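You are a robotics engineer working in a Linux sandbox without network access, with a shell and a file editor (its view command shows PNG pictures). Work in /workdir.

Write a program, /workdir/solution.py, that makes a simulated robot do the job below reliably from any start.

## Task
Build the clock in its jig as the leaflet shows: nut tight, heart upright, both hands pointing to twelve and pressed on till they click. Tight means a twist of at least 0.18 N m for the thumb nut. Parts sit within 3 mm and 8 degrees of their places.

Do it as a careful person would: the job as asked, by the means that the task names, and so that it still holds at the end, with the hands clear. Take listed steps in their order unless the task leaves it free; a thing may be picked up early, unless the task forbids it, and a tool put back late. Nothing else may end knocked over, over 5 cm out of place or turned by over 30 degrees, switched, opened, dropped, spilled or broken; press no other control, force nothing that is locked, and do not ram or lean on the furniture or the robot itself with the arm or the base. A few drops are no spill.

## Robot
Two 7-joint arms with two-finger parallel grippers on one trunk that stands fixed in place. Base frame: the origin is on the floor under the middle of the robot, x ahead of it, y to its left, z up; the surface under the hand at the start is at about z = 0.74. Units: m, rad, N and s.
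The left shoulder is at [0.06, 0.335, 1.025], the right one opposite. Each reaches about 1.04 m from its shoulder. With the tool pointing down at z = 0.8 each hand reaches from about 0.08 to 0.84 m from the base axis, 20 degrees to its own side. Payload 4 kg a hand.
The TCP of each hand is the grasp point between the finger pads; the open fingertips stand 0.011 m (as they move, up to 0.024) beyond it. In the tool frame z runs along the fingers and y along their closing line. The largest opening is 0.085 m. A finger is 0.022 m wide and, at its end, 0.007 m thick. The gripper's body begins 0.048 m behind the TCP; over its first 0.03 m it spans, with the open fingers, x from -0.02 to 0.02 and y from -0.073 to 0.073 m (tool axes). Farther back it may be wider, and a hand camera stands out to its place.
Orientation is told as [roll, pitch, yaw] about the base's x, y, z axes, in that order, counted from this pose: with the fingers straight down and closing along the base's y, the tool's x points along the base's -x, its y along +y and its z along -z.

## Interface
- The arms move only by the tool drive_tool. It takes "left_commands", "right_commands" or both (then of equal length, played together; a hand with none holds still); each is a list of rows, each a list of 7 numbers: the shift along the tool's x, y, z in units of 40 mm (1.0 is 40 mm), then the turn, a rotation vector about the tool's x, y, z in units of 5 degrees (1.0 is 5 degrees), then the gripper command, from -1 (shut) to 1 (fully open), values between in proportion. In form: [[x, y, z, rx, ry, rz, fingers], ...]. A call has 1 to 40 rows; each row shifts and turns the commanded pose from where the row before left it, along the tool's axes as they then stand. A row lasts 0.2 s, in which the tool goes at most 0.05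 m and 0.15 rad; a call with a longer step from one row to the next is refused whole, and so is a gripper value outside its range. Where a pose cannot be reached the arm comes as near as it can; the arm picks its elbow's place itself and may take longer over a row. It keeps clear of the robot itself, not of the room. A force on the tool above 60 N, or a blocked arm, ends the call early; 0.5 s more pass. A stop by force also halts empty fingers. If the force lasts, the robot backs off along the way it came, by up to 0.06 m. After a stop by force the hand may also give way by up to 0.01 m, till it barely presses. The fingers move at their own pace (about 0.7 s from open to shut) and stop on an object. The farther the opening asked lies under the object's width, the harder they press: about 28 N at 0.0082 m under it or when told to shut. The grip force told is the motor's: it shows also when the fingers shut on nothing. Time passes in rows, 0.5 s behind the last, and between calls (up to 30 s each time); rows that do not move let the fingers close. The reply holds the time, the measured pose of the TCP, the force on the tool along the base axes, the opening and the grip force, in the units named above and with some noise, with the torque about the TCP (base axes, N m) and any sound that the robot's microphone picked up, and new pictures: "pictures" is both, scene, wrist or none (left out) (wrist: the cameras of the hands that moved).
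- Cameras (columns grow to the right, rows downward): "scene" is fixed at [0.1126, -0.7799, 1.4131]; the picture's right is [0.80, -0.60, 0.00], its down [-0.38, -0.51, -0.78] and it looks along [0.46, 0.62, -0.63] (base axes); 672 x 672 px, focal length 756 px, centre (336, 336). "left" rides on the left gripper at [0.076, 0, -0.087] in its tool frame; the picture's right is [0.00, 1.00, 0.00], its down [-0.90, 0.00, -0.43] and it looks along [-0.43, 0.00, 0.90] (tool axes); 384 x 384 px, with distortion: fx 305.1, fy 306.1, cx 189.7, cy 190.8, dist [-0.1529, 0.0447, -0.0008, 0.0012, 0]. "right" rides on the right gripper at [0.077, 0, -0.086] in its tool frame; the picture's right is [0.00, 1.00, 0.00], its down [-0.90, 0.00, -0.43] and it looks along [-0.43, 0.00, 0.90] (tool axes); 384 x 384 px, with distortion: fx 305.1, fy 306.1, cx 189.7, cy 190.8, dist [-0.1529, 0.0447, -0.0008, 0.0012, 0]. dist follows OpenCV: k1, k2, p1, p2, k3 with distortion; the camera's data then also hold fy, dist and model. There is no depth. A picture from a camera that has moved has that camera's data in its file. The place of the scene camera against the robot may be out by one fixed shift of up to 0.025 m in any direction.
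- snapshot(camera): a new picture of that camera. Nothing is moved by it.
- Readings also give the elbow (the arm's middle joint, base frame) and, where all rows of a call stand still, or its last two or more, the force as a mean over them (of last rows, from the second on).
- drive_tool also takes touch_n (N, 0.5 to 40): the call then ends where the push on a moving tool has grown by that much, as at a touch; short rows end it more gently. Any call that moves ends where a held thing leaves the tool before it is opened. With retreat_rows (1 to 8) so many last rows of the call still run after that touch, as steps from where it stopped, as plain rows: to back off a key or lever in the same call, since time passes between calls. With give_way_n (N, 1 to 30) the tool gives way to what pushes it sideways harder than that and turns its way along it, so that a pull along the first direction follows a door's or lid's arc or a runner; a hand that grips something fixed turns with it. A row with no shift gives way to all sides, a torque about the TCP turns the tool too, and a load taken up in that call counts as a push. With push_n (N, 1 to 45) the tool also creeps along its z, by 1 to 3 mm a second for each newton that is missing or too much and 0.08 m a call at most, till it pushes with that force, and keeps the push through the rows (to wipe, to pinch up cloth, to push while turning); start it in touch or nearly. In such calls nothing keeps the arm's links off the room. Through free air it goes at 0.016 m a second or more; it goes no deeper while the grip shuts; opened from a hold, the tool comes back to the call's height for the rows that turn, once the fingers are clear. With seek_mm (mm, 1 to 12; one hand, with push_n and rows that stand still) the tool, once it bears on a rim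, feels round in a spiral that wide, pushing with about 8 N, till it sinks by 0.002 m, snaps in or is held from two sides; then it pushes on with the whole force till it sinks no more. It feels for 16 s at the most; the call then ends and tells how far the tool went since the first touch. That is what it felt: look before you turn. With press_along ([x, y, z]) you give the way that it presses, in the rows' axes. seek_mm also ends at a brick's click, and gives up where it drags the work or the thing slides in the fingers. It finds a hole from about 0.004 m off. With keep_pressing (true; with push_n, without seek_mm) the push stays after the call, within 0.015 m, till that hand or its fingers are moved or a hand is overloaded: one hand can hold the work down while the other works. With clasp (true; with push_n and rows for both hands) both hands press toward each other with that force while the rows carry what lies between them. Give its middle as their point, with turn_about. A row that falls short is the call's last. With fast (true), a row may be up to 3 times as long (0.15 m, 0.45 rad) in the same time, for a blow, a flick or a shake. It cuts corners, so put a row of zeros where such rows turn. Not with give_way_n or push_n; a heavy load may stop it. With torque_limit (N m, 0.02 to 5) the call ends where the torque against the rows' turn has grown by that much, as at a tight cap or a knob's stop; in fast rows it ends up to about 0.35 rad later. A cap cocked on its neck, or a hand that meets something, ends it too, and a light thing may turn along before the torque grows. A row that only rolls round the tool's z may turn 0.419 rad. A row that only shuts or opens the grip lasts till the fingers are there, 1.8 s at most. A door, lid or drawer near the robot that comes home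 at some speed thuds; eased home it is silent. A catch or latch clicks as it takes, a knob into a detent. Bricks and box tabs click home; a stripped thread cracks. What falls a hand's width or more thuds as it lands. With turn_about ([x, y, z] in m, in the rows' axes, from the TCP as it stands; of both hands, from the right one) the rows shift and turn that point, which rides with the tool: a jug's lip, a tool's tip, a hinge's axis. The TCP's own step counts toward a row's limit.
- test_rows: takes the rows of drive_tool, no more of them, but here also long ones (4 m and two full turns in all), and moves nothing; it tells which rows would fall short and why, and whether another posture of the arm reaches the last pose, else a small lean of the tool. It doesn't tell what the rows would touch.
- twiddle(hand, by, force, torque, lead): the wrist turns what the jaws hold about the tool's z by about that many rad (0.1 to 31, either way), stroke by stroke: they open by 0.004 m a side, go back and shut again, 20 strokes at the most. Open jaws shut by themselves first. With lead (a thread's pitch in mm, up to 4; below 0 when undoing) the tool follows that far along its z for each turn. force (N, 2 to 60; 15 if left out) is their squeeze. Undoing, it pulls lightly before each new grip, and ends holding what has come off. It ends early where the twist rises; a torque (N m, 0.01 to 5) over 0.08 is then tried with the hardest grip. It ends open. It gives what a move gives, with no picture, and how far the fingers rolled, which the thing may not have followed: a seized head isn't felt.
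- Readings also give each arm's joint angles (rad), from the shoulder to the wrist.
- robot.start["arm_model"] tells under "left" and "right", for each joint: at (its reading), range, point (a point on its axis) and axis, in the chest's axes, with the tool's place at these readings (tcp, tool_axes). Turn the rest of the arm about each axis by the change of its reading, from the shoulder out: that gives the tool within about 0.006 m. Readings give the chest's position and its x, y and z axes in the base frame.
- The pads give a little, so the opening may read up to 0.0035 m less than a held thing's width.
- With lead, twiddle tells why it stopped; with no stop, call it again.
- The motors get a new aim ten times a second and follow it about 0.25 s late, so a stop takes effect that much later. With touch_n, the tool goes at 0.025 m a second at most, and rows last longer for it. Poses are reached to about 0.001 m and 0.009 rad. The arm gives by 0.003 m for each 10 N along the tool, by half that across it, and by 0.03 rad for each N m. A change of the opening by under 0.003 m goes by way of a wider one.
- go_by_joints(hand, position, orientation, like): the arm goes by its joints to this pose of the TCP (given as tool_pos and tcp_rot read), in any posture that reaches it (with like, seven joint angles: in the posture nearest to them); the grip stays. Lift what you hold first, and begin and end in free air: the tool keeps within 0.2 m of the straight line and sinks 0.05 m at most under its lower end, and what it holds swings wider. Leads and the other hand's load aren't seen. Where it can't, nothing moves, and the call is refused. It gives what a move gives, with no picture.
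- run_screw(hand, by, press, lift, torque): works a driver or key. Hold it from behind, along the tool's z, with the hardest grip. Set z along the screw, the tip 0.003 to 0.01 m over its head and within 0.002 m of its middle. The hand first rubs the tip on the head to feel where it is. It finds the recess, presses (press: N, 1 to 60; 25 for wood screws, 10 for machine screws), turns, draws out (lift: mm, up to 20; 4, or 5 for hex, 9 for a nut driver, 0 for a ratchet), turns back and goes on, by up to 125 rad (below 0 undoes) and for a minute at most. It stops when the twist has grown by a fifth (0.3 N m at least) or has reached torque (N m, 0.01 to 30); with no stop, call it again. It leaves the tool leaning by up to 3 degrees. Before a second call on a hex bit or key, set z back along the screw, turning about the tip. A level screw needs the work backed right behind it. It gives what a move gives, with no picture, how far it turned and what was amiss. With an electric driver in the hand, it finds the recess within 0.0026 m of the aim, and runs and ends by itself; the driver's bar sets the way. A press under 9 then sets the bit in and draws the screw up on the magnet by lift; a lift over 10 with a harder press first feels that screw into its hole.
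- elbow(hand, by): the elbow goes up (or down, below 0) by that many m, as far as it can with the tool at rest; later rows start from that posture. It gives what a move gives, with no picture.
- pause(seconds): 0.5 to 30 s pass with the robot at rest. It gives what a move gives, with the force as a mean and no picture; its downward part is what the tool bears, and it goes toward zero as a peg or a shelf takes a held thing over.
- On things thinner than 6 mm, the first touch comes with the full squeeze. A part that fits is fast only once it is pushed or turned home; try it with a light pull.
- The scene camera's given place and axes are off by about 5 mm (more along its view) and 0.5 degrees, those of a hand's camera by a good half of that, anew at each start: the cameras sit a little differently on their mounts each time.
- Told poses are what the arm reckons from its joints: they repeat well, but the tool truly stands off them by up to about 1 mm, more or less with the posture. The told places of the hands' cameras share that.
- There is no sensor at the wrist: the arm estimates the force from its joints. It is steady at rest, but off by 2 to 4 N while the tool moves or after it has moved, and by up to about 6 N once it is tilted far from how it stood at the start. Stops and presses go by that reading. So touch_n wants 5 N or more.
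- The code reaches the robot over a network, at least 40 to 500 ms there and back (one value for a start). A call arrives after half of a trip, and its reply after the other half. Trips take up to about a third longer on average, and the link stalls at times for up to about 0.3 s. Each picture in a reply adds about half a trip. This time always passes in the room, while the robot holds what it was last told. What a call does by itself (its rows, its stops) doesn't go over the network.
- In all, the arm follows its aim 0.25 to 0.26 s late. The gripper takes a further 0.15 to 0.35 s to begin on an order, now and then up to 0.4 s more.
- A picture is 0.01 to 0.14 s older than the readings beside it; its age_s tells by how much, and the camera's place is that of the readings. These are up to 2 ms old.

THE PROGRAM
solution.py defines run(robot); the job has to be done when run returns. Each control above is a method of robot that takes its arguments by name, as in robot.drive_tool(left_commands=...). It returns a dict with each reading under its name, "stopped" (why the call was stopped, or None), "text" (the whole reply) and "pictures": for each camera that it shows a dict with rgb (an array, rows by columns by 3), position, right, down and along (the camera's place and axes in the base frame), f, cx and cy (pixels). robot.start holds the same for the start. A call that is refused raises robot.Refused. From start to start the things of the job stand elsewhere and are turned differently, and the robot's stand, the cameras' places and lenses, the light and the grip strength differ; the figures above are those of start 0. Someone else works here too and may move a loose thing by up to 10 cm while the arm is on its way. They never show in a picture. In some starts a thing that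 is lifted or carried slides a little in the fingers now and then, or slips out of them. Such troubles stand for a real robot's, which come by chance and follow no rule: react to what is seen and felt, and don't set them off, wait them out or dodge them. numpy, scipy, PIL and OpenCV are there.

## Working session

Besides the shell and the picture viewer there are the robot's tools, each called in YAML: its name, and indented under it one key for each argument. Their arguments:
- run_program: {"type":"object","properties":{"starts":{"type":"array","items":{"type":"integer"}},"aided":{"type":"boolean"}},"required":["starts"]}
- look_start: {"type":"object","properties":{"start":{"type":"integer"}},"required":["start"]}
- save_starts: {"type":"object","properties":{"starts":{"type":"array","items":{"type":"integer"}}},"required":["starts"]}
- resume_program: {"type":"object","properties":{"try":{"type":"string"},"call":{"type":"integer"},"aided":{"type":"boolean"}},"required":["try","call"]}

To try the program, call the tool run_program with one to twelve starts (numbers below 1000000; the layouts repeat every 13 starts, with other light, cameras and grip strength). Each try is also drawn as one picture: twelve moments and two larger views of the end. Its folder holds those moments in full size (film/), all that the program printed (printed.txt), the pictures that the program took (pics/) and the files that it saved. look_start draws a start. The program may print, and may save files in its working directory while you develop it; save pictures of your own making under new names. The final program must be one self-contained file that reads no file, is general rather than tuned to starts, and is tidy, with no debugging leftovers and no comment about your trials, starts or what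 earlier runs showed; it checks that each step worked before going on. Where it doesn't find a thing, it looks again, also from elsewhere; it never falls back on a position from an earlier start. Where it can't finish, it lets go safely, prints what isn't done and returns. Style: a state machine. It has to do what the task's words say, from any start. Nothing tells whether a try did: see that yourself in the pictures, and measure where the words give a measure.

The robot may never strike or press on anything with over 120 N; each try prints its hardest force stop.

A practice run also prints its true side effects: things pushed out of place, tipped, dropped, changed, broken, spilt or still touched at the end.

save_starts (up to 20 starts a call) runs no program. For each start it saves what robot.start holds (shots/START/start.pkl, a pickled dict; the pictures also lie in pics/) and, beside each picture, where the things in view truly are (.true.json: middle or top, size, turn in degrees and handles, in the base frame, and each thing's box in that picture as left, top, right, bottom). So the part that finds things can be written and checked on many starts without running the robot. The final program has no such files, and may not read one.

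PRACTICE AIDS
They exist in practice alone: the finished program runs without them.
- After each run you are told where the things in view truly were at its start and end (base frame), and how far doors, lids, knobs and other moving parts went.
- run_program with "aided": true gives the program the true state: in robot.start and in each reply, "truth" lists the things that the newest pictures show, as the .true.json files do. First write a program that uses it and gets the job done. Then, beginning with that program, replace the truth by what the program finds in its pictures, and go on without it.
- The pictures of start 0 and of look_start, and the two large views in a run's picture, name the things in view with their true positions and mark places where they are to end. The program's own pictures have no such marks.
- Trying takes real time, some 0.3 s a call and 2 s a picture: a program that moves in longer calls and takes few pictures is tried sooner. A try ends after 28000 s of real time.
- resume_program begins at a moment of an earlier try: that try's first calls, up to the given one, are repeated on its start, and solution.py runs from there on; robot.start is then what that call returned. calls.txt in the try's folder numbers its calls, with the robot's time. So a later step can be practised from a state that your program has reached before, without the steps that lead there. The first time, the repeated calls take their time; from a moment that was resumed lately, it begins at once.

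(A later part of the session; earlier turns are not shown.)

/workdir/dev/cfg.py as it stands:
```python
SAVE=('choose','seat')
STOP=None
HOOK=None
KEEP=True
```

```bash
cd /workdir && ls && wc -l src/*.py && cat build.sh && cat dev/wrap.py | head -120
```

```text
bak
build.sh
dev
pics
runs
shots
solution.py
src
start0
v
  166 src/10_geometry.py
  142 src/20_kit.py
  159 src/30_vision.py
  253 src/35_fit.py
  179 src/40_bench.py
  277 src/50_arm.py
  188 src/60_plan.py
  524 src/80_build.py
 1888 total
#!/bin/bash
# usage: build.sh final | build.sh [extra config file]
cd /workdir
if [ "$1" = final ]; then cat src/*.py > solution.py; else
python3 - "$@" <<'P'
import sys,glob
s=''.join(open(f).read() for f in sorted(glob.glob('src/*.py')))
cfg=open('dev/cfg.py').read()+''.join(open(a).read() if a.endswith('.py') else a+'\n' for a in sys.argv[1:])
open('solution.py','w').write(s+open('dev/wrap.py').read().replace('#CONFIG',cfg))
P
fi
python3 -c "import ast;ast.parse(open('/workdir/solution.py').read())" && wc -l solution.py

# ================= development wrapper (not part of the final program)
import pickle, zlib, io, os, time, glob, traceback
RESUME = None
_print=print; _out=[]
def print(*a): _out.append(' '.join(map(str,a)))
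#CONFIG
class Rec:
    def __init__(s, robot, base=0):
        s.r=robot; s.start=robot.start; s.Refused=robot.Refused; s.n=base; s.log=[]; s.tag=''; s.verbose=False
    def __getattr__(s, name):
        f=getattr(s.r,name)
        def call(**k):
            s.n+=1
            o=f(**k)
            if o.get('pictures'):
                s.log.append(dict({kk:v for kk,v in o.items() if kk not in('text',)},tag=s.tag,n=s.n))
            special=name!='drive_tool' or 'push_n' in k or o.get('stopped') or 'torque_limit' in k
            if special:
                h=k.get('hand') or ('left' if 'left_commands' in k else 'right')
                extra=[l.split('; the commanded')[0] for l in o['text'].split('\n') if not l.startswith(('left_','right_','chest','time_s','left joints','right joints','truth','left_','right_'))]
                print(f"   #{s.n} t{o['time_s']} {name}",{a:b for a,b in k.items() if 'commands' not in a and a not in('pictures','press_along')},np.round(np.array(o[h+'_tool_pos'])*1e3,1),'F',o[h+'_wrist_force'],'op',o[h+'_opening'],' | '.join(extra).replace('the force on the tool changed by as much as was asked','TOUCH').replace(' hand)',')')[:400])
            s.last=o
            return o
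        return call
def _named():
    d={k:v for k,v in globals().items() if isinstance(v,(Shape,State)) or (isinstance(v,type) and v.__module__==Shape.__module__)}
    d.update({'S'+s.name:s for s in State})
    return d
def _dump(b,name):
    ids={id(v):k for k,v in _named().items()}
    class P(pickle.Pickler):
        def persistent_id(s,o):
            if isinstance(o,Rec): return 'robot'
            if isinstance(o,Part): return 'part:'+o.name
            return ids.get(id(o))
    f=io.BytesIO(); d=b.bench.distances; b.bench.distances=None
    keep=[(v,{k:v.__dict__.pop(k) for k in('tones',) if k in v.__dict__}) for v in [v for _,v in b.overview]+b.views]
    for _,v in b.overview: v.masks={}
    P(f).dump(b); b.bench.distances=d
    for v,k in keep: v.__dict__.update(k)
    open(name,'wb').write(zlib.compress(f.getvalue(),1))
def _load(name,robot):
    named=_named(); parts={p.name:p for p in leaflet_steps()}
    class U(pickle.Unpickler):
        def persistent_load(s,k):
            return robot if k=='robot' else parts[k[5:]] if k.startswith('part:') else named[k]
    return U(io.BytesIO(zlib.decompress(open(name,'rb').read()))).load()
def _sname(sh):
    return next((k for k,v in globals().items() if v is sh),sh.paints[0])
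def _ps(p): return f"({p[0,3]*1e3:.1f},{p[1,3]*1e3:.1f},{p[2,3]*1e3:.1f} yaw{azimuth(p[:3,0])/DEG:.1f} lean{lean(p)/DEG:.1f})"
def _st(s): return f"[{s[0]*1e3:.1f},{s[1]*1e3:.1f},{s[2]*1e3:.1f},{s[3]/DEG:.0f},{s[4]/DEG:.0f}]"
_t0=time.time(); _tiles=[]; _quiet=[0]; _rec=[None]
def _tile(v,shape,pose,text,others=()):
    loc,n,px,w=find_edges(v,shape,pose,2,others); al=v.project(apply(pose,shape.points))
    lo,hi=np.maximum(al.min(0),0),np.minimum(al.max(0),384); c=(lo+hi)/2; half=max((hi-lo).max()/2*1.15,30); zoom=100/half
    M=np.array([[zoom,0,-(c[0]-half)*zoom],[0,zoom,-(c[1]-half)*zoom]],float)
    im=cv2.warpAffine(v.rgb,M,(200,200),flags=cv2.INTER_CUBIC).clip(0,255).astype(np.uint8)
    if len(loc):
        for u in v.project(apply(pose,loc)): cv2.circle(im,tuple(int(q) for q in ((u-c+half)*zoom).round()),0,(0,255,255),-1)
    cv2.putText(im,text,(2,12),0,0.4,(255,255,255),2); cv2.putText(im,text,(2,12),0,0.4,(0,0,0),1)
    _tiles.append(im)
_fit=fit
def fit(shape,pose,views,slack,*a,**k):
    p,ag=_fit(shape,pose,views,slack,*a,**k)
    if not _quiet[0] and _rec[0]:
        d=(p[:3,3]-pose[:3,3])*1e3; w=spin_vector(p[:3,:3]@pose[:3,:3].T)/DEG
        if k.get('axes') is not None: d=k['axes'].T@d; w=k['axes'].T@w
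        print(f"   #{_rec[0].n} fit {_sname(shape)} {_ps(p)} ag {ag:.2f} d{np.round(d,1)} w{np.round(w,1)}"+(f" mount{np.round(k['mount']*1e3,1)}" if k.get('mount') is not None else ''))
        if shape is not PLAIN_DIAL: _tile(views[-1],shape,p,f"{_rec[0].n} {_sname(shape)} {ag:.2f}",k.get('others',()))
    return p,ag
_search=search_pose
def search_pose(part,views,spot,floors,*a,**k):
    _quiet[0]+=1; t=time.process_time()
    try: p,sc,ag=_search(part,views,spot,floors,*a,**k)
    finally: _quiet[0]-=1
    if _rec[0]:
        print(f"   #{_rec[0].n} search {part.name} {_ps(p)} iou {sc:.2f} ag {ag:.2f} paint {has_paint(views,part,p)} {time.process_time()-t:.1f}s")
        for v in views: _tile(v,part.shape,p,f"{_rec[0].n} {part.name[:8]} {sc:.2f} {ag:.2f}")
    return p,sc,ag
_sdial=search_dial
def search_dial(views,spot):
    _quiet[0]+=1; t=time.process_time()
    try: p,ag=_sdial(views,spot)
    finally: _quiet[0]-=1
    if _rec[0] and p is not None:
        print(f"   #{_rec[0].n} search dial {_ps(p)} ag {ag:.2f} {time.process_time()-t:.1f}s"); _tile(views[-1],DIAL,p,f"{_rec[0].n} dial {ag:.2f}")
    return p,ag
_hold=find_hold
def _truth(reply,part):
    T=reply.get('truth') or []; T=T['things'] if isinstance(T,dict) else T
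    return T
def find_hold(part,hold,view,*a,**k):
    _quiet[0]+=1; t=time.process_time()
    try: h,ag=_hold(part,hold,view,*a,**k)
    finally: _quiet[0]-=1
    r=_rec[0]
    if r:
        p=view.tool@h; pts=part.shape.points; c=apply(p,(pts.min(0)+pts.max(0))/2)
        tr=[t for t in _truth(r.last,part) if norm(t['centre']-c)<0.02]
        tr=f"truth-fit {np.round((tr[0]['centre']-c)@view.tool[:3,:3]*1e3,1)} tilt {tr[0]['tilt']} yaw {wrap((tr[0]['yaw']+90)*DEG-azimuth(p[:3,0]),part.period or 1e-3)/DEG:.0f}" if tr else ''
        print(f"   #{r.n} hold d{np.round((apply(h,part.shape.middle)-apply(hold,part.shape.middle))*1e3,1)} w{np.round(spin_vector(h[:3,:3]@hold[:3,:3].T)/DEG,1)} lean {lean(p)/DEG:.0f} ag {ag:.2f} {time.process_time()-t:.1f}s {tr}")
        _tile(view,part.shape,p,f"{r.n} hold {ag:.2f}"); r.log[-1]['hold']=(part.name,hold.copy(),np.array(view.pose))
    return h,ag
_lower=Arm.lower
def _lw(self,goal,*a,**k):
    r=_lower(self,goal,*a,**k)
    if not r and not self.reply['stopped']: print('   lower short',_st(goal),np.round(self.tool[:3,3]*1e3,1),self.reply[self.side+'_wrist_force'],self.reply[self.side+'_joint angles'])
    return r
Arm.lower=_lw
def _wrapstate(name):
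    f=getattr(Builder,name)
    def g(b):
        r=b.robot; r.tag=name+' '+(b.part.name if b.part else '')
        open('debug.txt','w').write('\n'.join(_out)+'\n')
        if name in SAVE: _dump(b,f'state_{r.n:04d}.z')
        t=time.process_time()
        if name not in('choose',): print(f"#{r.n} t{r.last['time_s'] if 'last' in r.__dict__ else 0} {r.tag} ({time.time()-_t0:.0f})")
        if STOP and STOP(b,name): return State.DONE
        out=f(b)
```

```bash
cd /workdir && cat src/80_build.py
```

```text
# ---------------------------------------------------------------- the job

SURVEY_PLACES = {"left": ((0.45, 0.45), (0.75, 0.45), (0.72, 0.15), (0.45, 0.15)),
                 "right": ((0.45, -0.5), (0.72, -0.5), (0.70, -0.15), (0.45, -0.15))}
SURVEY_SHIFTS = ((0, 0), (0.04, 0.12), (-0.04, -0.12))
CALIBRATION_VIEWS = ((0.24, 0, 25), (0.22, 85, 10), (0.22, -85, 10), (0.19, 0, -5))     # distance, twist, tilt
SLANTS = ((0, -5 * DEG), (75 * DEG, 50 * DEG), (-75 * DEG, 50 * DEG))                   # twist, tilt
NUT_TORQUE = 0.27
CLICK_PUSH = 20
NUT_DOWN = 19.3 * MM    # height of the tight nut above the underside of the dial


class State(Enum):
    SURVEY = auto()
    CALIBRATE = auto()
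    FIND_JIG = auto()
    CHOOSE = auto()
    LOCATE = auto()
    PLAN = auto()
    GRASP = auto()
    SET_DOWN = auto()
    ALIGN = auto()
    POINT = auto()
    SEAT = auto()
    CHECK = auto()
    TIGHTEN = auto()
    INSPECT = auto()
    RECOVER = auto()
    FINISH = auto()
    DONE = auto()


# How often a state may be entered for one part before the job is given up.
PATIENCE = {State.SURVEY: 4, State.LOCATE: 30, State.TIGHTEN: 4, State.INSPECT: 4, State.RECOVER: 14}


class Builder:
    """The state machine: each state is a method that does its step, checks it and gives the next state."""

    def __init__(self, robot):
        self.robot = robot
        self.bench = Bench(TABLE_HEIGHT)
        self.arms = self.right, self.left = [Arm(robot, side, self.bench) for side in ("right", "left")]
        self.planner = Planner(self.arms, self.bench)
        self.steps = leaflet_steps()
        self.movement, self.dial, self.nut = self.steps[:3]
        self.state, self.visits = State.SURVEY, Counter()
        self.arm = self.right       # the arm at work
        self.part = self.pose = self.move = None        # the part in question, where it lies and how it is to be moved
        self.hints = {}             # where to look first for a part
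        self.clicked = set()        # the hands that were heard to click
        self.overview, self.views = [], []
        self.misses = 0             # seatings that failed since the part was taken
        self.blocker = None         # a part that keeps the fingers from another
        self.suspects = []          # paints and places that were looked at for being in the way
        self.ready = self.tight = self.inspected = False

    def run(self):
        while self.state is not State.DONE:
            self.visits[self.state, self.part] += 1
            if self.visits[self.state, self.part] > PATIENCE.get(self.state, math.inf):
                self.state = State.FINISH
            try:
                self.state = getattr(self, self.state.name.lower())()
            except (Trouble, self.robot.Refused) as trouble:
                print(f"{self.state.name}{' ' + self.part.name if self.part else ''}: {trouble}")
                self.state = State.RECOVER

    # ---- helpers

    def use(self, arm):
        """Take an arm to work, with the other one out of the way."""
        if arm is not self.arm and norm(self.arm.stance - self.arm.home) > 0.01:
            self.arm.travel(self.arm.home, WIDE)
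        self.arm = arm
        return arm

    def on_table(self, spot):
        return np.r_[spot[:2], self.bench.top]

    def redraw(self):
        self.bench.wipe()
        for arm, view in self.overview:
            view.remount(arm.mount)
            self.bench.add(view, grace=0)

    def waiting(self):
        return [part for part in self.steps if part not in self.bench.built]

    def seat_of(self, part):
        """Where a part belongs."""
        bench = self.bench
        if part is self.movement:
            return bench.jig @ upright(0, 0, 10 * MM)
        if part is self.dial:
            spindle = bench.built[self.movement][:3, 3]
            return upright(*spindle[:2], bench.jig[2, 3] + 26.3 * MM, azimuth(spindle - apply(bench.jig, [-46 * MM, 0, 0])))
        place = hour_place(part.hour) * MM if part.hour else (0, 0)
        return bench.built[self.dial] @ upright(*place, part.seat * MM)

    def in_place(self, part, pose):
        seat = self.seat_of(part)
        off = pose[:3, 3] - seat[:3, 3]
        turned = lean(pose) if part is self.nut or part.kind == "hand" else part.difference(pose, seat)
        return norm(off[:2]) < 2.6 * MM and -9 * MM < off[2] < 2.6 * MM and turned < 5.5 * DEG

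    def under_dial(self, points):
        """Whether any of the points is where the dial will cover it or bar the way to it."""
        return np.linalg.norm(points[:, :2] - self.bench.jig[:2, 3], axis=1).min() < 0.106

    def sight_dial(self, views, others=()):
        """Put the dial where these views show it, so that their errors cancel."""
        bodies = [*self.bench.bodies(but=self.dial), *others]
        pose, agree = fit(DIAL, self.bench.built[self.dial], views, (1.5, 1.5, 0.5, 0, 0, 0.4), (6, 4, 2, 1.5), others=bodies)
        if agree > 0.5:
            self.bench.built[self.dial] = pose
        return agree > 0.5

    def measure(self, part, views):
        """The pose of a part if the views show it in its place."""
        pose, agree = fit(part.shape, self.seat_of(part), views, (1, 1, 2, 0, 0, 4 * bool(part.period)),
                          others=self.bench.bodies(but=part))
        return pose if agree > 0.55 and self.in_place(part, pose) else None

    def suspect(self, parts, place, reach):
        """Turn to the nearest of these parts that may reach to so near a place, unless it was looked at before."""
        near = [(norm(spot - place) - np.ptp(part.shape.points[:, 0]) / 2, part, spot)
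                for part in parts for spot in self.bench.spots(part) if norm(spot - place) > 0.008
                and all(paint != part.paint or norm(spot - old) > 0.012 for paint, old in self.suspects)]
        distance, part, spot = min(near, key=lambda found: found[0], default=(math.inf, None, None))
        if distance < reach:
            self.suspects.append((part.paint, spot))
            self.part, self.hints[part] = part, spot
        return distance < reach

    def look_at_clock(self, *directions):
        target = self.bench.jig[:3, 3] + 0.03 * Z
        return [self.use(self.right).look(target, 0.21, twist * DEG, tilt * DEG) for twist, tilt in directions]

    def look_again(self, reason, spot):
        print(f"the {self.part.name} {reason}")
        self.hints[self.part] = spot[:2]
        return State.LOCATE

    def carry(self, height):
        """Bring the part over where it is to be put, and see how it sits in the fingers there."""
        part, move, arm = self.part, self.move, self.arm
        view = arm.travel(arm.above(move.put, height), picture=True)
        hold, agree = find_hold(part, move.hold, view)
        if agree > 0.35:
            move.hold, arm.load = hold, apply(hold, part.shape.points[::3])
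        return view, agree > 0.35

    def release(self):
        """Open the fingers a little and go up; gives the view from there."""
        self.arm.load = EMPTY
        self.arm.grip(min(max(self.arm.opening + 2 * MM, self.move.width) + 6 * MM, WIDE))
        self.arm.rise(0.04, picture=True)
        return self.arm.view()

    # ---- states

    def survey(self):
        """Picture the whole table from above, each time from a little elsewhere."""
        shift = SURVEY_SHIFTS[(self.visits[State.SURVEY, self.part] - 1) % len(SURVEY_SHIFTS)]
        self.overview = [(arm, self.use(arm).look(self.on_table(np.add(place, shift)), 0.4))
                         for arm in (self.left, self.right) for place in SURVEY_PLACES[arm.side]]
        self.redraw()
        if self.ready:
            return State.LOCATE
        self.bench.jig = self.bench.find_plate(JIG, TURN / 2)[1]
        self.bench.leaflet = self.bench.jig @ LEAFLET_FROM_JIG
        return State.CALIBRATE

    def calibrate(self):
        """Find how the hands' cameras sit, each from several views of a large thing."""
        for arm, shapes in ((self.left, (BOARD, JIG)), (self.right, (DIAL, JIG))):
            for shape in shapes:
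                _, pose = self.bench.find_plate(shape, DEG if shape is DIAL else TURN / 2)
                views = [self.use(arm).look(pose[:3, 3], distance, twist * DEG, tilt * DEG)
                         for distance, twist, tilt in CALIBRATION_VIEWS]
                mount = np.zeros(6)
                if shape is DIAL:
                    _, agree = fit_dial(pose, views, mount)
                else:
                    _, agree = fit(shape, pose, views, (12, 12, 1, 0, 0, 5), (16, 12, 8, 5, 3, 2, 1.5), mount=mount)
                if agree > 0.65:
                    arm.mount = mount
                    break
            else:
                raise Trouble(f"the {arm.side} camera's views do not agree")
        self.redraw()
        return State.FIND_JIG

    def find_jig(self):
        """Measure the jig, and the leaflet behind it."""
        pose, views = self.bench.jig, self.look_at_clock((0, 25), (-60, 10))
        pose, agree = max((fit(JIG, pose @ upright(0, 0, 0, turn), views, (6, 6, 1, 0, 0, 4), (8, 5, 3, 2, 1.5))
                           for turn in (0, TURN / 2)), key=lambda result: result[1])
        if agree < 0.5:
            raise Trouble("the jig is not seen clearly")
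        self.bench.jig, self.bench.leaflet = pose, find_leaflet(pose, [view for _, view in self.overview])
        self.redraw()
        self.bench.add(views[0])
        self.ready = True
        return State.CHOOSE

    def choose(self):
        """Take up the leaflet's next step, or first a part that the dial would cover."""
        waiting = self.waiting()
        if self.nut not in waiting and not self.tight:
            return State.TIGHTEN
        if not waiting:
            self.part = None
            return State.FINISH if self.inspected else State.INSPECT
        self.part = waiting[0]
        if self.part in (self.movement, self.dial):
            self.suspect(self.steps[2:], self.bench.jig[:2, 3], 0.106)
        return State.LOCATE

    def locate(self):
        """Look closely at the places where the part may be, until it is found."""
        part, tried = self.part, []
        due = part is self.waiting()[0]
        while len(tried) < (7 if due else 1):
            if part in self.hints:
                spots = [self.hints.pop(part)]
            elif part is self.dial:
                spots = [self.bench.find_plate(DIAL, DEG)[1][:2, 3], self.bench.jig[:2, 3]]
            else:
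                spots = self.bench.spots(part)
            spot = next((spot for spot in spots if all(norm(spot - old) > 0.012 for old in tried)), None)
            if spot is None:
                break
            tried.append(spot)
            self.pose = self.examine(spot)
            if self.pose is not None:
                return State.PLAN
        return State.SURVEY if due else State.CHOOSE

    def examine(self, spot):
        """The pose of the part if it lies near the spot, from a view from above and one aslant."""
        part, floors = self.part, self.bench.floors(spot)
        at_seat = part is self.waiting()[0] and norm(self.seat_of(part)[:2, 3] - spot) < 0.015
        if at_seat:
            floors += [self.seat_of(part)[2, 3] + height * MM for height in (0, min(part.entry, 10))]
        target = np.r_[spot, np.mean(floors) + 0.01]
        distance = 0.24 if part in (self.movement, self.dial) else 0.19
        arm = self.use(min(self.arms, key=lambda arm: arm.viewpoint(target, distance)[1] + 40 * arm.shyness))
        self.views = [arm.look(target, distance, 0, CAMERA_TILT + (0, -16, 16)[self.visits[State.SURVEY, part] % 3] * DEG)]
        self.bench.add(self.views[0])
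        if part is not self.dial and not at_seat:
            spot = min(self.bench.spots(part), key=lambda other: norm(other - spot), default=None)
            if spot is None or norm(spot - target[:2]) > 0.035:
                return None
        slant = min(SLANTS, key=lambda slant: arm.viewpoint(target, distance, *slant)[1] + 5 * abs(slant[0]))
        self.views.append(arm.look(target, distance, *slant))
        if at_seat and self.dial in self.bench.built:
            self.sight_dial(self.views)
        if at_seat and (pose := self.measure(part, self.views)) is not None:
            return pose
        if part is self.dial:
            pose, agree = search_dial(self.views, self.on_table(spot))
            return pose if agree > 0.6 else None
        pose, score, agree = search_pose(part, self.views, spot, floors)
        return pose if score > 0.45 and agree > 0.45 and has_paint(self.views, part, pose) else None

    def plan(self):
        """Choose a move to the seat or, if there is no good one, to a handier place on the table."""
        part, pose = self.part, self.pose
        due = part is self.waiting()[0]
        if not due and part is not self.blocker and not self.under_dial(apply(pose, part.shape.points)):
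            return State.CHOOSE
        if due and self.in_place(part, pose) and (part.kind != "hand" or part in self.clicked):
            self.bench.built[part] = pose
            return State.CHOOSE
        self.bench.add(self.views[0], without=[(part.shape, pose)])
        limit = 6 + 3 * self.visits[State.SET_DOWN, part]
        move = due and self.planner.to_seat(part, pose, self.seat_of(part), limit) or self.planner.to_table(part, pose, 25)
        self.bench.add(self.views[0])
        if move is None or move.crowding > 2:
            others = [other for other in self.waiting()[1:] if other is not part and other is not self.dial]
            if self.suspect(others, apply(pose, part.shape.middle)[:2], np.ptp(part.shape.points[:, 1]) / 2 + 0.02):
                self.blocker = self.part
                return State.LOCATE
        if move is None:
            raise Trouble("there is no way to take it")
        self.move = move
        return State.GRASP

    def grasp(self):
        """Make sure from just above that the part is still there, take it and lift it."""
        part, move, arm = self.part, self.move, self.use(self.move.arm)
        self.planner.failed.append(move.grasp)
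        view = arm.travel(arm.above(move.grasp, 0.04), move.opening, picture=True)
        pose, agree = fit(part.shape, self.pose, [view], (2, 2, 0.2, 0, 0, 2 * bool(part.period)), (6, 4, 2, 1.5),
                          others=self.bench.bodies())
        if agree < 0.4 or (part is not self.dial and likeness(view, part.shape, pose)[0] < 0.35):
            return self.look_again("is no longer where it was", apply(self.pose, part.shape.middle))
        if not arm.lower(arm.stance_of(pose @ inverse(move.hold)), step=3 * MM):
            raise Trouble("the fingers meet something on the way to it")
        move.hold[(0, 2), 3] = (inverse(arm.tool) @ pose)[(0, 2), 3]
        arm.grip(SHUT, picture=True)
        if not -5.5 * MM < arm.opening - move.width < 2 * MM:
            raise Trouble(f"the fingers closed to {arm.opening / MM:.0f} mm on it")
        gripped, agree = find_gripped(part, arm.tool @ move.hold, arm.view(), self.bench.bodies())
        if agree > 0.5:
            move.hold = inverse(arm.tool) @ gripped
        self.planner.failed.pop()
        self.bench.draw(part.shape, pose, "table")
        if part in (self.movement, self.dial):
            self.bench.tallest = Bench.LOOSE
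        self.misses, self.blocker = 0, None
        arm.load, arm.held, arm.clicked = apply(move.hold, part.shape.points[::3]), arm.opening, False
        if part.kind == "hand" and move.final and self.in_place(part, pose):
            return State.POINT      # it may be fast on its shaft, and is not pulled
        arm.rise(0.03)
        return State.ALIGN if move.final else State.SET_DOWN

    def set_down(self):
        """Put the part on the table, to be taken anew, unless something is seen or felt to lie there."""
        part, move, arm = self.part, self.move, self.arm
        view, seen = self.carry(0.03)
        wary = seen and self.visits[State.RECOVER, part] < 5
        put = move.put.copy()
        if abs(upright_tilt(move.hold) - put[4]) < 15 * DEG and part.kind == "peg":
            put[4] = upright_tilt(move.hold)
        put = raised(put, self.bench.top - MM - arm.points(put)[:, 2].min())
        if wary:
            self.bench.add(view, carried=[(part.shape, arm.tool @ move.hold)])
            if self.bench.room()[0][self.bench.cell(apply(tool_pose(put), arm.load))].min() < 2 * MM:
                raise Trouble("something lies where it was to be put")
        if not arm.lower(put, 3 * MM, 2.5 * MM) and wary and arm.tool[2, 3] - put[2] > 10 * MM:
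            self.bench.draw(part.shape, arm.tool @ move.hold, "glare")
            raise Trouble("it meets something on the way to the table")
        self.hints[part] = apply(arm.tool @ move.hold, part.shape.middle)[:2]
        if part is self.movement:
            self.bench.tallest = Bench.TALL
        self.release()
        return State.LOCATE

    def align(self):
        """Bring the part just over its seat, and aim anew by a picture of both."""
        part, move, arm = self.part, self.move, self.arm
        before = move.hold
        view, seen = self.carry((part.entry + 12) * MM)
        if not seen:
            raise Trouble("it is not seen clearly in the fingers")
        slid = inverse(before) @ move.hold
        if part.kind == "hand" and (abs(slid[2, 3]) > 2.5 * MM or lean(slid) > 5 * DEG) and self.visits[State.RECOVER, part] < 5:
            raise Trouble("it has slid too far in the fingers to be pressed on")
        held, shift = [(part.shape, arm.tool @ move.hold)], np.eye(4)
        if part is self.movement:
            jig, agree = fit(JIG, self.bench.jig, [view], (1.5, 1.5, 0.5, 0, 0, 0.4), (6, 4, 2, 1.5), others=held)
            shift = jig @ inverse(self.bench.jig) if agree > 0.4 else shift
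        elif part is not self.dial:
            self.sight_dial([view], held)
        seat = shift @ self.seat_of(part)
        move.put = min(seatings(arm, part, move.hold, seat), key=lambda stance: abs(stance[3] - move.put[3]))
        if arm.strain(move.put) > 1.05 or self.planner.crowding(move.put, move.width) > 15:
            raise Trouble("it cannot be seated as it lies in the fingers now")
        over = arm.above(move.put, (part.entry + 8) * MM)
        arm.drive(arm.line(np.r_[over[:2], max(over[2], arm.stance[2]), over[3:]]))
        return State.POINT if part.kind == "hand" else State.SEAT

    def point(self):
        """Thread a hand onto its shaft, short of the click, and turn it till it is seen to point to twelve."""
        part, move, arm, seat = self.part, self.move, self.arm, self.seat_of(self.part)
        for _ in range(3):
            short = raised(move.put, 3.5 * MM)
            if arm.clicked or arm.tool[2, 3] < short[2] + 2 * MM or arm.lower(short):
                break
            arm.circle(np.r_[short[:2], arm.tool[2, 3] - 1.5 * MM, short[3:]])
            move.put[:2] = arm.tool[:2, 3]
        for _ in range(0 if arm.clicked else 3):
            arm.drive([], still=1, picture=True)
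            hold, agree = find_hold(part, move.hold, arm.view())
            off = wrap(azimuth(seat[:3, 0]) - azimuth((arm.tool @ hold)[:3, 0]))
            if agree < 0.35 or abs(off) < 2 * DEG:
                break
            turn = upright(*seat[:3, 3], off) @ frame(-seat[:3, 3])
            move.hold, move.put = hold, arm.stance_of(turn @ tool_pose(move.put))
            arm.drive(arm.line(np.r_[move.put[:2], arm.stance[2], move.put[3:]]))
        return State.SEAT

    def seat(self):
        """Lower the part into its seat, feel for the way in if it stands on a rim, and press it home."""
        part, arm = self.part, self.arm
        arm.lower(raised(self.move.put, -3 * MM), near=6 * MM)
        home = self.push_home(2.5 * MM)
        if not home:
            arm.press(10, seek_mm=4)
            found = "it sank" in (arm.reply["stopped"] or "")
            home = self.push_home(5 * MM if found and part.kind == "peg" else 2.5 * MM)
        if home and part.kind == "hand" and not arm.clicked:
            arm.drive([], still=1, picture=True)
            home = self.measure(part, [arm.view()]) is not None
            for force in (CLICK_PUSH, part.force) if home else ():
                arm.press(force)
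        if home:
            return State.CHECK
        self.misses += 1
        arm.rise(0.02)
        if self.misses >= 3:
            raise Trouble("it does not go into its seat")
        return State.ALIGN

    def push_home(self, within):
        """Press the part down for as long as it sinks; tells whether it is so near the depth of its seat then."""
        arm = self.arm
        for _ in range(6):
            before = arm.tool[2, 3]
            arm.press(self.part.force)
            if arm.tool[2, 3] - self.move.put[2] < within or arm.clicked and self.part.kind == "hand":
                return True
            if before - arm.tool[2, 3] < 2 * MM:
                break
        return False

    def check(self):
        """Let go, and see that the part sits where it belongs."""
        part = self.part
        if self.arm.clicked:
            self.clicked.add(part)
        views = [self.release()]
        if part in (self.movement, self.dial):
            views = self.look_at_clock((0, 25), (-60, 5))
        else:
            self.sight_dial(views)
        pose = self.measure(part, views)
        if pose is None or part.kind == "hand" and part not in self.clicked:
            return self.look_again("is not seen to be in its place", self.seat_of(part)[:3, 3])
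        self.bench.built[part] = pose
        if part is self.movement:
            self.bench.add(views[0])
        return State.CHOOSE

    def tighten(self):
        """Run the nut down its thread with the fingers, till it takes the full twist and turns no more."""
        arm, dial = self.use(self.right), self.bench.built[self.dial]
        stance = arm.stance_of(tool_pose([*apply(dial, [0, 0, NUT_DOWN + finger_tip(0.025) + 2.7 * MM]), math.pi, 0]))
        arm.travel(arm.above(stance, 0.03), 0.036)
        stops, tight = 0, False
        for _ in range(10):
            arm.grip(0.036)
            if not arm.lower(np.r_[stance[:3], arm.stance[3:]], step=3 * MM):
                raise Trouble("the fingers meet something on the way to it")
            stopped, rolled = arm.twiddle(31, NUT_TORQUE)
            stops = stops + 1 if stopped else 0
            if tight := stopped and (rolled < 0.15 or stops == 3):      # a weak grip slips on a tight nut
                break
        arm.grip(0.04)
        arm.rise(0.04)
        views = self.look_at_clock((0, 25), (-60, -5))
        self.sight_dial(views)
        down = self.bench.built[self.dial] @ upright(0, 0, NUT_DOWN)
        pose, agree = fit(NUT, down @ upright(0, 0, 3 * MM), views, (1, 1, 3, 0, 0, 10))
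        if not tight or agree < 0.4 or pose[2, 3] - down[2, 3] > 2.5 * MM:
            raise Trouble("it is not down and tight")
        self.bench.built[self.nut], self.tight = down, True
        return State.CHOOSE

    def inspect(self):
        """Look the whole clock over, and take up again any peg or hand that is not in its place."""
        views = self.look_at_clock((0, 25), (-70, 0), (70, 0))
        self.sight_dial(views)
        astray = [part for part in self.steps[3:] if self.measure(part, views) is None]
        for part in astray:
            print(f"the {part.name} is not seen to be in its place")
            del self.bench.built[part]
        self.bench.add(views[0])
        self.inspected = not astray
        return State.CHOOSE

    def recover(self):
        """Get the hand clear; then set down what it holds, or look around where things went wrong."""
        arm = self.arm
        arm.resync()
        if len(arm.load):
            arm.rise(0.01)
            self.move.put = self.planner.unload(self.part, self.move)
            if self.move.put is not None:
                return State.SET_DOWN
            self.put_down_here()
        if self.part in (self.movement, self.dial):
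            self.bench.tallest = Bench.TALL
        self.suspects.clear()
        arm.grip(min(max(arm.opening + 6 * MM, 0.02), WIDE))
        arm.rise(0.02)
        if not self.ready:
            return State.SURVEY
        if self.part in self.waiting():
            here = arm.stance[:2].copy()
            self.bench.add(arm.look(self.on_table(here), 0.3), grace=1)
            near = [spot for spot in self.bench.spots(self.part) if norm(spot - here) < 0.12 and self.part is not self.dial]
            self.hints[self.part] = min(near, key=lambda spot: norm(spot - here), default=here)
        return State.CHOOSE

    def put_down_here(self):
        """Lower what is held onto whatever is under it, and let go."""
        arm = self.arm
        arm.lower(raised(arm.stance, self.bench.top - arm.points(arm.stance)[:, 2].min()), step=3 * MM)
        self.release()

    def finish(self):
        """Let go, take the hands away and tell what is left undone."""
        try:
            if len(self.arm.load):
                self.put_down_here()
            for arm in (self.arm, *self.arms):
                if norm(arm.stance - arm.home) > 0.01:
                    arm.travel(arm.home, WIDE)
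        except (Trouble, self.robot.Refused) as trouble:
            print(f"the hands are not clear: {trouble}")
        undone = [f"fit the {part.name}" for part in self.waiting()] + ["tighten the nut"] * (not self.tight)
        undone += [f"point the {part.name} to twelve" for part, pose in self.bench.built.items()
                   if part.kind == "hand" and part.difference(pose, self.seat_of(part)) > 8 * DEG]
        print("Not done: " + ", ".join(undone) if undone else "The clock is built.")
        return State.DONE


def run(robot):
    Builder(robot).run()
```

```bash
cd /workdir && cat src/10_geometry.py src/20_kit.py
```

```text
import itertools
import math
import re
from collections import Counter
from dataclasses import dataclass
from enum import Enum, auto
from functools import cache, cached_property

import cv2
import numpy as np
from scipy.spatial.transform import Rotation

MM = 0.001
DEG = math.pi / 180
TURN = 2 * math.pi
TABLE_HEIGHT = 0.74
X, Y, Z = np.eye(3)


# ---------------------------------------------------------------- geometry

def spin(vector):
    """Rotation matrix of a rotation vector."""
    return cv2.Rodrigues(np.asarray(vector, float))[0]


def spin_vector(rotation):
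    """Rotation vector of a rotation matrix."""
    return Rotation.from_matrix(rotation).as_rotvec()


def frame(origin=(0, 0, 0), axes=None):
    """A 4 x 4 pose."""
    pose = np.eye(4)
    pose[:3, 3] = origin
    if axes is not None:
        pose[:3, :3] = axes
    return pose


def upright(x, y, z, yaw=0.0):
    return frame((x, y, z), spin(Z * yaw))


def apply(pose, points):
    return np.asarray(points, float) @ pose[:3, :3].T + pose[:3, 3]


def inverse(pose):
    return frame(-pose[:3, :3].T @ pose[:3, 3], pose[:3, :3].T)


def azimuth(vector):
    return math.atan2(vector[1], vector[0])


def heading(angle):
    return np.array([math.cos(angle), math.sin(angle), 0.0])


def wrap(angle, period=TURN):
    return (angle + period / 2) % period - period / 2


def lean(pose):
    """Angle between a pose's z and the vertical."""
    return math.acos(np.clip(pose[2, 2], -1, 1))


def norm(vector):
    return float(np.linalg.norm(vector))


def unit(vectors):
    return vectors / np.maximum(np.linalg.norm(vectors, axis=-1, keepdims=True), 1e-12)


def ring(radius, x=0.0, y=0.0, corners=32):
    angles = np.arange(corners) * TURN / corners
    return np.c_[x + radius * np.cos(angles), y + radius * np.sin(angles)]


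def box(x0, x1, y0, y1):
    return np.array([[x0, y0], [x1, y0], [x1, y1], [x0, y1]], float)


def square(side, x=0.0, y=0.0):
    return box(x - side / 2, x + side / 2, y - side / 2, y + side / 2)


class Shape:
    """A body made of convex pieces.

    A piece is (paint, outline, levels), in mm: an anticlockwise outline, raised through levels
    that are a height or a (height, scale of the outline).
    """

    def __init__(self, *pieces):
        self.paints = [piece[0] for piece in pieces]
        self.corners, planes, ends, faces, owner = [], [], [], [], []
        for index, (_, outline, levels) in enumerate(pieces):
            outline = np.asarray(outline, float)
            middle, n, first = outline.mean(0), len(outline), sum(map(len, planes))
            levels = [level if isinstance(level, tuple) else (level, 1.0) for level in levels]
            low = np.array([np.c_[middle + (outline - middle) * s, np.full(n, z)] for z, s in levels]) * MM
            beside = np.roll(low, -1, 1)
            normals = unit(np.cross(beside[:-1] - low[:-1], low[1:] - low[:-1])).reshape(-1, 3)
            sides = np.c_[normals, -(normals * low[:-1].reshape(-1, 3)).sum(1)]
            planes.append(np.vstack([sides, [0, 0, -1, low[0, 0, 2]], [0, 0, 1, -low[-1, 0, 2]]]))
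            side = first + np.arange(len(sides)).reshape(-1, n)
            band = np.vstack([np.full(n, first + len(sides)), side, np.full(n, first + len(sides) + 1)])
            ends += [np.stack([low, beside], 2).reshape(-1, 2, 3), np.stack([low[:-1], low[1:]], 2).reshape(-1, 2, 3)]
            faces += [np.c_[band[:-1].ravel(), band[1:].ravel()], np.c_[side.ravel(), np.roll(side, 1, 1).ravel()]]
            owner += [index] * (2 * len(sides) + n)
            self.corners.append(low.reshape(-1, 3))
        self.first = np.cumsum([0] + [len(p) for p in planes[:-1]])
        self.planes, self.ends, self.faces = np.vstack(planes), np.vstack(ends), np.vstack(faces)
        self.owner = np.array(owner)
        self.sharp = (self.planes[self.faces[:, 0], :3] * self.planes[self.faces[:, 1], :3]).sum(1) < 0.7
        self.points = np.vstack(self.corners)
        self.middle = self.corners[0].mean(0)
        self.radius = np.linalg.norm(self.points[:, :2], axis=1).max()

    @cached_property
    def wire(self):
        """Points along all edges, 3 mm apart or so."""
        shares = np.linspace(0, 1, 24)[:, None, None]
        points = (self.ends[:, 0] * shares + self.ends[:, 1] * (1 - shares)).reshape(-1, 3)
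        return points[np.unique(np.round(points / (3 * MM)), axis=0, return_index=True)[1]]

    def height(self, points):
        """Signed distance of points from every face's plane."""
        return points @ self.planes[:, :3].T + self.planes[:, 3]

    def gaps(self, points):
        """A lower bound of each point's distance from each piece, below zero inside it."""
        return np.maximum.reduceat(self.height(points), self.first, axis=1)

    def hides(self, eye, points, swell=-0.05 * MM):
        """Whether the body stands between the eye and each point."""
        start, end = self.height(eye[None]) - swell, self.height(points) - swell
        crossing = start / np.where(np.abs(start - end) < 1e-12, 1e-12, start - end)
        enter = np.where(start > 0, np.where(end < 0, crossing, 2.0), 0.0)
        leave = np.where((start <= 0) & (end > 0), crossing, 1.0)
        return (np.maximum.reduceat(enter, self.first, axis=1)
                < np.minimum.reduceat(leave, self.first, axis=1)).any(1)

    def edges(self, eye, spacing):
        """Evenly spaced places on the edges that the eye sees: (edge numbers, fractions along them)."""
        front = (self.height(eye[None])[0] > 0)[self.faces]
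        seen = np.flatnonzero((front[:, 0] != front[:, 1]) | (front.all(1) & self.sharp))
        along = self.ends[seen, 1] - self.ends[seen, 0]
        length = np.linalg.norm(np.cross(along, unit(self.ends[seen, 0] - eye)), axis=1) + 1e-9
        total = np.cumsum(length)
        marks = np.arange(spacing / 2, total[-1], spacing)
        which = np.searchsorted(total, marks)
        edge, fraction = seen[which], 1 - (total[which] - marks) / length[which]
        points = self.on_edges(edge, fraction)
        gaps = self.gaps(points)
        gaps[np.arange(len(edge)), self.owner[edge]] = 1.0
        keep = (gaps.min(1) > 0.05 * MM) & ~self.hides(eye, points)
        return edge[keep], fraction[keep]

    def on_edges(self, edge, fraction):
        return self.ends[edge, 0] + (self.ends[edge, 1] - self.ends[edge, 0]) * fraction[:, None]


# ---------------------------------------------------------------- the kit
# Each body has its origin under its middle, z up and x toward twelve o'clock. Sizes are in mm.

def stem(outline):
    return "wood", outline, [(0, 0.75), 1.2, 9]


def lobe(side):
    points = np.vstack([ring(5.95, 3.3, side * 5.7, 24), [-10.8, 0]])
    return "red", cv2.convexHull(np.float32(points))[:, 0], [8.5, 22]


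def clock_hand(paint, height, width, length, thickness):
    blade = [(3, -2.5), (0.7 * length, -width), (length, 0), (0.7 * length, width), (3, 2.5)]
    return [(paint, ring(7.95), [0, height]), (paint, blade, [0.3, thickness])]


def hole(outline, height):
    return "hole", outline, [height + 0.06, height + 0.1]


def hour_place(hour):
    return 80 * heading(-hour * 30 * DEG)[:2]


def jig_shape():
    pieces = [("wood", square(149), [0, 10]), ("wood", box(-36.3, -28.6, -28.6, 28.6), [10, 20]),
              ("steel", ring(2.3, -46, 0, 12), [10, 35])]
    for side in (1, -1):
        pieces.append(("white", box(-11, 11, *sorted((side * 74, side * 95))), [0, 2.5]))
        pieces.append(("wood", box(28.6, 36.3, *sorted((side * 9.7, side * 28.6))), [10, 20]))
        for end in (1, -1):
            pieces.append(("wood", box(*sorted((end * 14.3, end * 36.3)), *sorted((side * 28.6, side * 36.3))), [10, 20]))
            pieces.append(("wood", ring(8, end * 56, side * 56, 24), [10, 26]))
    return Shape(*pieces)


def dial_shape():
    holes = [hole(ring(3.9, *hour_place(h), 16) if h % 3 else square(7.95, *hour_place(h)), 10) for h in range(12)]
    return Shape(("wood", ring(100, corners=72), [0, 10]), ("yellow", ring(21), [9.5, 19.3]),
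                 hole(ring(3.2, -46, 0, 16), 10), hole(ring(4.1, corners=16), 19.3), *holes)


JIG, DIAL = jig_shape(), dial_shape()
PLAIN_DIAL = Shape(("wood", ring(100, corners=72), [0, 10]), ("yellow", ring(21), [9.5, 19.3]))
BOARD = Shape(("wood", box(-70, 70, -90, 90), [0, 14]),
              *(hole(ring(3.9, x, y, 16), 14) for x in (-50, 0, 50) for y in (-69, -23, 23, 69)))
LEAFLET = Shape(("white", box(0, 297, -210, 210), [-3, 0]))
BEHIND_LEAFLET = Shape(("white", box(-5, 305, -213, 213), [-260, 2]))
LEAFLET_FROM_JIG = frame((0.194, 0, 0), spin(Y * -60 * DEG))
MOVEMENT = Shape(("black", square(56), [0, 16.3]), ("black", box(27, 44, -8.5, 8.5), [0, 4]),
                 ("brass", ring(4, corners=12), [16, 43]), ("white", ring(2.8, corners=12), [42, 57]),
                 ("brass", ring(1.4, corners=8), [56, 62]))
NUT = Shape(("brass", ring(13, corners=12), [0, 9.3]), hole(ring(4.1, corners=16), 9.3))
SQUARE = Shape(("black", square(17.7), [8.6, 21.7]), stem(square(7.6)))
HEART = Shape(lobe(1), lobe(-1), stem(square(7.6)))
HOUR_HAND = Shape(*clock_hand("blue", 10.2, 7.9, 46, 3), hole(ring(2.3, corners=12), 10))
MINUTE_HAND = Shape(*clock_hand("red", 12, 6, 68, 2.2))


def round_peg(paint):
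    return Shape((paint, ring(9.9), [8.5, 19.6, (22.5, 0.86), (23.4, 0.3)]), stem(ring(3.85, corners=16)))


def tipped(directions, leans):
    """The turns of a part that leans by each angle toward each of its own directions; both in degrees."""
    return [spin(heading((direction + 90) * DEG) * angle * DEG) for angle in leans
            for direction in directions[:1 if angle in (0, 180) else None]]


@dataclass
class Grip:
    """A way for the pads to hold a part."""

    angle: float            # direction (degrees) of the closing line in the part; None if any will do
    band: tuple             # the pads touch between these heights (mm)
    pieces: tuple = (0,)    # the pieces of its shape that they touch
    anchor: tuple = (0, 0)  # the middle of the touch (mm), seen from above
    seats: bool = True      # whether it can be seated so


@dataclass(eq=False)
class Part:
    name: str
    kind: str
    shape: Shape
    period: float           # the turn about its axis after which it is the same; 0 if it is round
    rests: list             # the ways it can lie
    grips: list
    tilts: tuple            # least and most tilt (degrees) of the tool that seats it
    seat: float             # height (mm) of its place above the underside of the dial
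    entry: float            # how far (mm) above its place it first meets the clock
    force: float            # the push (N) that takes it home
    basin: float = 45       # let go leaning by less than this (degrees), it comes to rest upright
    hour: int = 0

    @property
    def paint(self):
        return self.shape.paints[0]

    def span(self, grip, turn):
        """From where to where the part, so turned in the tool frame, reaches along the closing line."""
        across = np.vstack([self.shape.corners[piece] for piece in grip.pieces]) @ turn[1]
        return across.min(), across.max()

    def difference(self, one, other):
        """Angle between two poses, the part's symmetry left out."""
        tip = math.acos(np.clip(one[:3, 2] @ other[:3, 2], -1, 1))
        if not self.period:
            return tip
        return max(tip, abs(wrap(azimuth(other[:3, :3].T @ one[:3, 0]), self.period)))


def peg(name, shape, period, sides, grips, hour):
    return Part(f"{name} peg at {hour}", "peg", shape, period, tipped(sides, (0, 24, 48, 90, 180)), grips,
                tilts=(-35, 40), seat=1.5, entry=8.5, force=8, basin=3, hour=hour)


def hand(name, shape, height, seat):
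    grips = [Grip(angle, (0, height), seats=abs(angle - 90) < 20) for angle in (78, 90, 102, 66, 114, 52, 128, 36, 144)]
    grips += [Grip(angle, (3, height), seats=False) for angle in (0, 12, 168, 24, 156)]       # one finger over the blade
    grips.append(Grip(0, (0, 5), (0, 1), seats=False))
    return Part(name, "hand", shape, TURN, tipped([90, -90], [0, 90, 180]), grips,
                tilts=(-12, 12), seat=seat, entry=45.7 - seat, force=8, basin=35)


def leaflet_steps():
    """The parts in the order in which the leaflet adds them."""
    edges = [Grip(90 - angle, (0, 16.3), anchor=20 * side * heading(angle * DEG)[:2], seats=False)
             for angle in (0, 90) for side in (1, -1)]
    square_grips = [Grip(angle, (8.5, 22), seats=angle % 90 == 0) for angle in (0, 90, 45, 135, 23, 67, 113, 157)]
    colours = (("teal", 5), ("green", 4), ("yellow", 2), ("orange", 1), ("brown", 11), ("pink", 10), ("purple", 8), ("blue", 7))
    return [Part("movement", "movement", MOVEMENT, TURN, tipped([90, 180, 270], [0, 90]) + tipped([0, 90, 180, 270], [122]),
                 [Grip(90, (0, 16.3)), *edges], tilts=(-12, 32), seat=-16.3, entry=10, force=8),
            Part("dial", "dial", DIAL, TURN, [], [Grip(None, (10, 19.3), (1,))], tilts=(-12, 25), seat=0, entry=45.7, force=8),
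            Part("thumb nut", "nut", NUT, TURN / 12, tipped([15], [0, 90]), [Grip(None, (0, 9.3))],
                 tilts=(-25, 32), seat=25.3, entry=20.4, force=4),
            *(peg("square", SQUARE, TURN / 4, [0], square_grips, hour) for hour in (3, 6, 9)),
            peg("heart", HEART, TURN, range(0, 360, 45), [Grip(angle, (8.5, 22), (0, 1)) for angle in (0, 45, 90, 135)], 12),
            *(peg(paint, round_peg(paint), 0, [0], [Grip(None, (8.5, 21))], hour) for paint, hour in colours),
            hand("hour hand", HOUR_HAND, 10, 29.3), hand("minute hand", MINUTE_HAND, 12, 40)]
```

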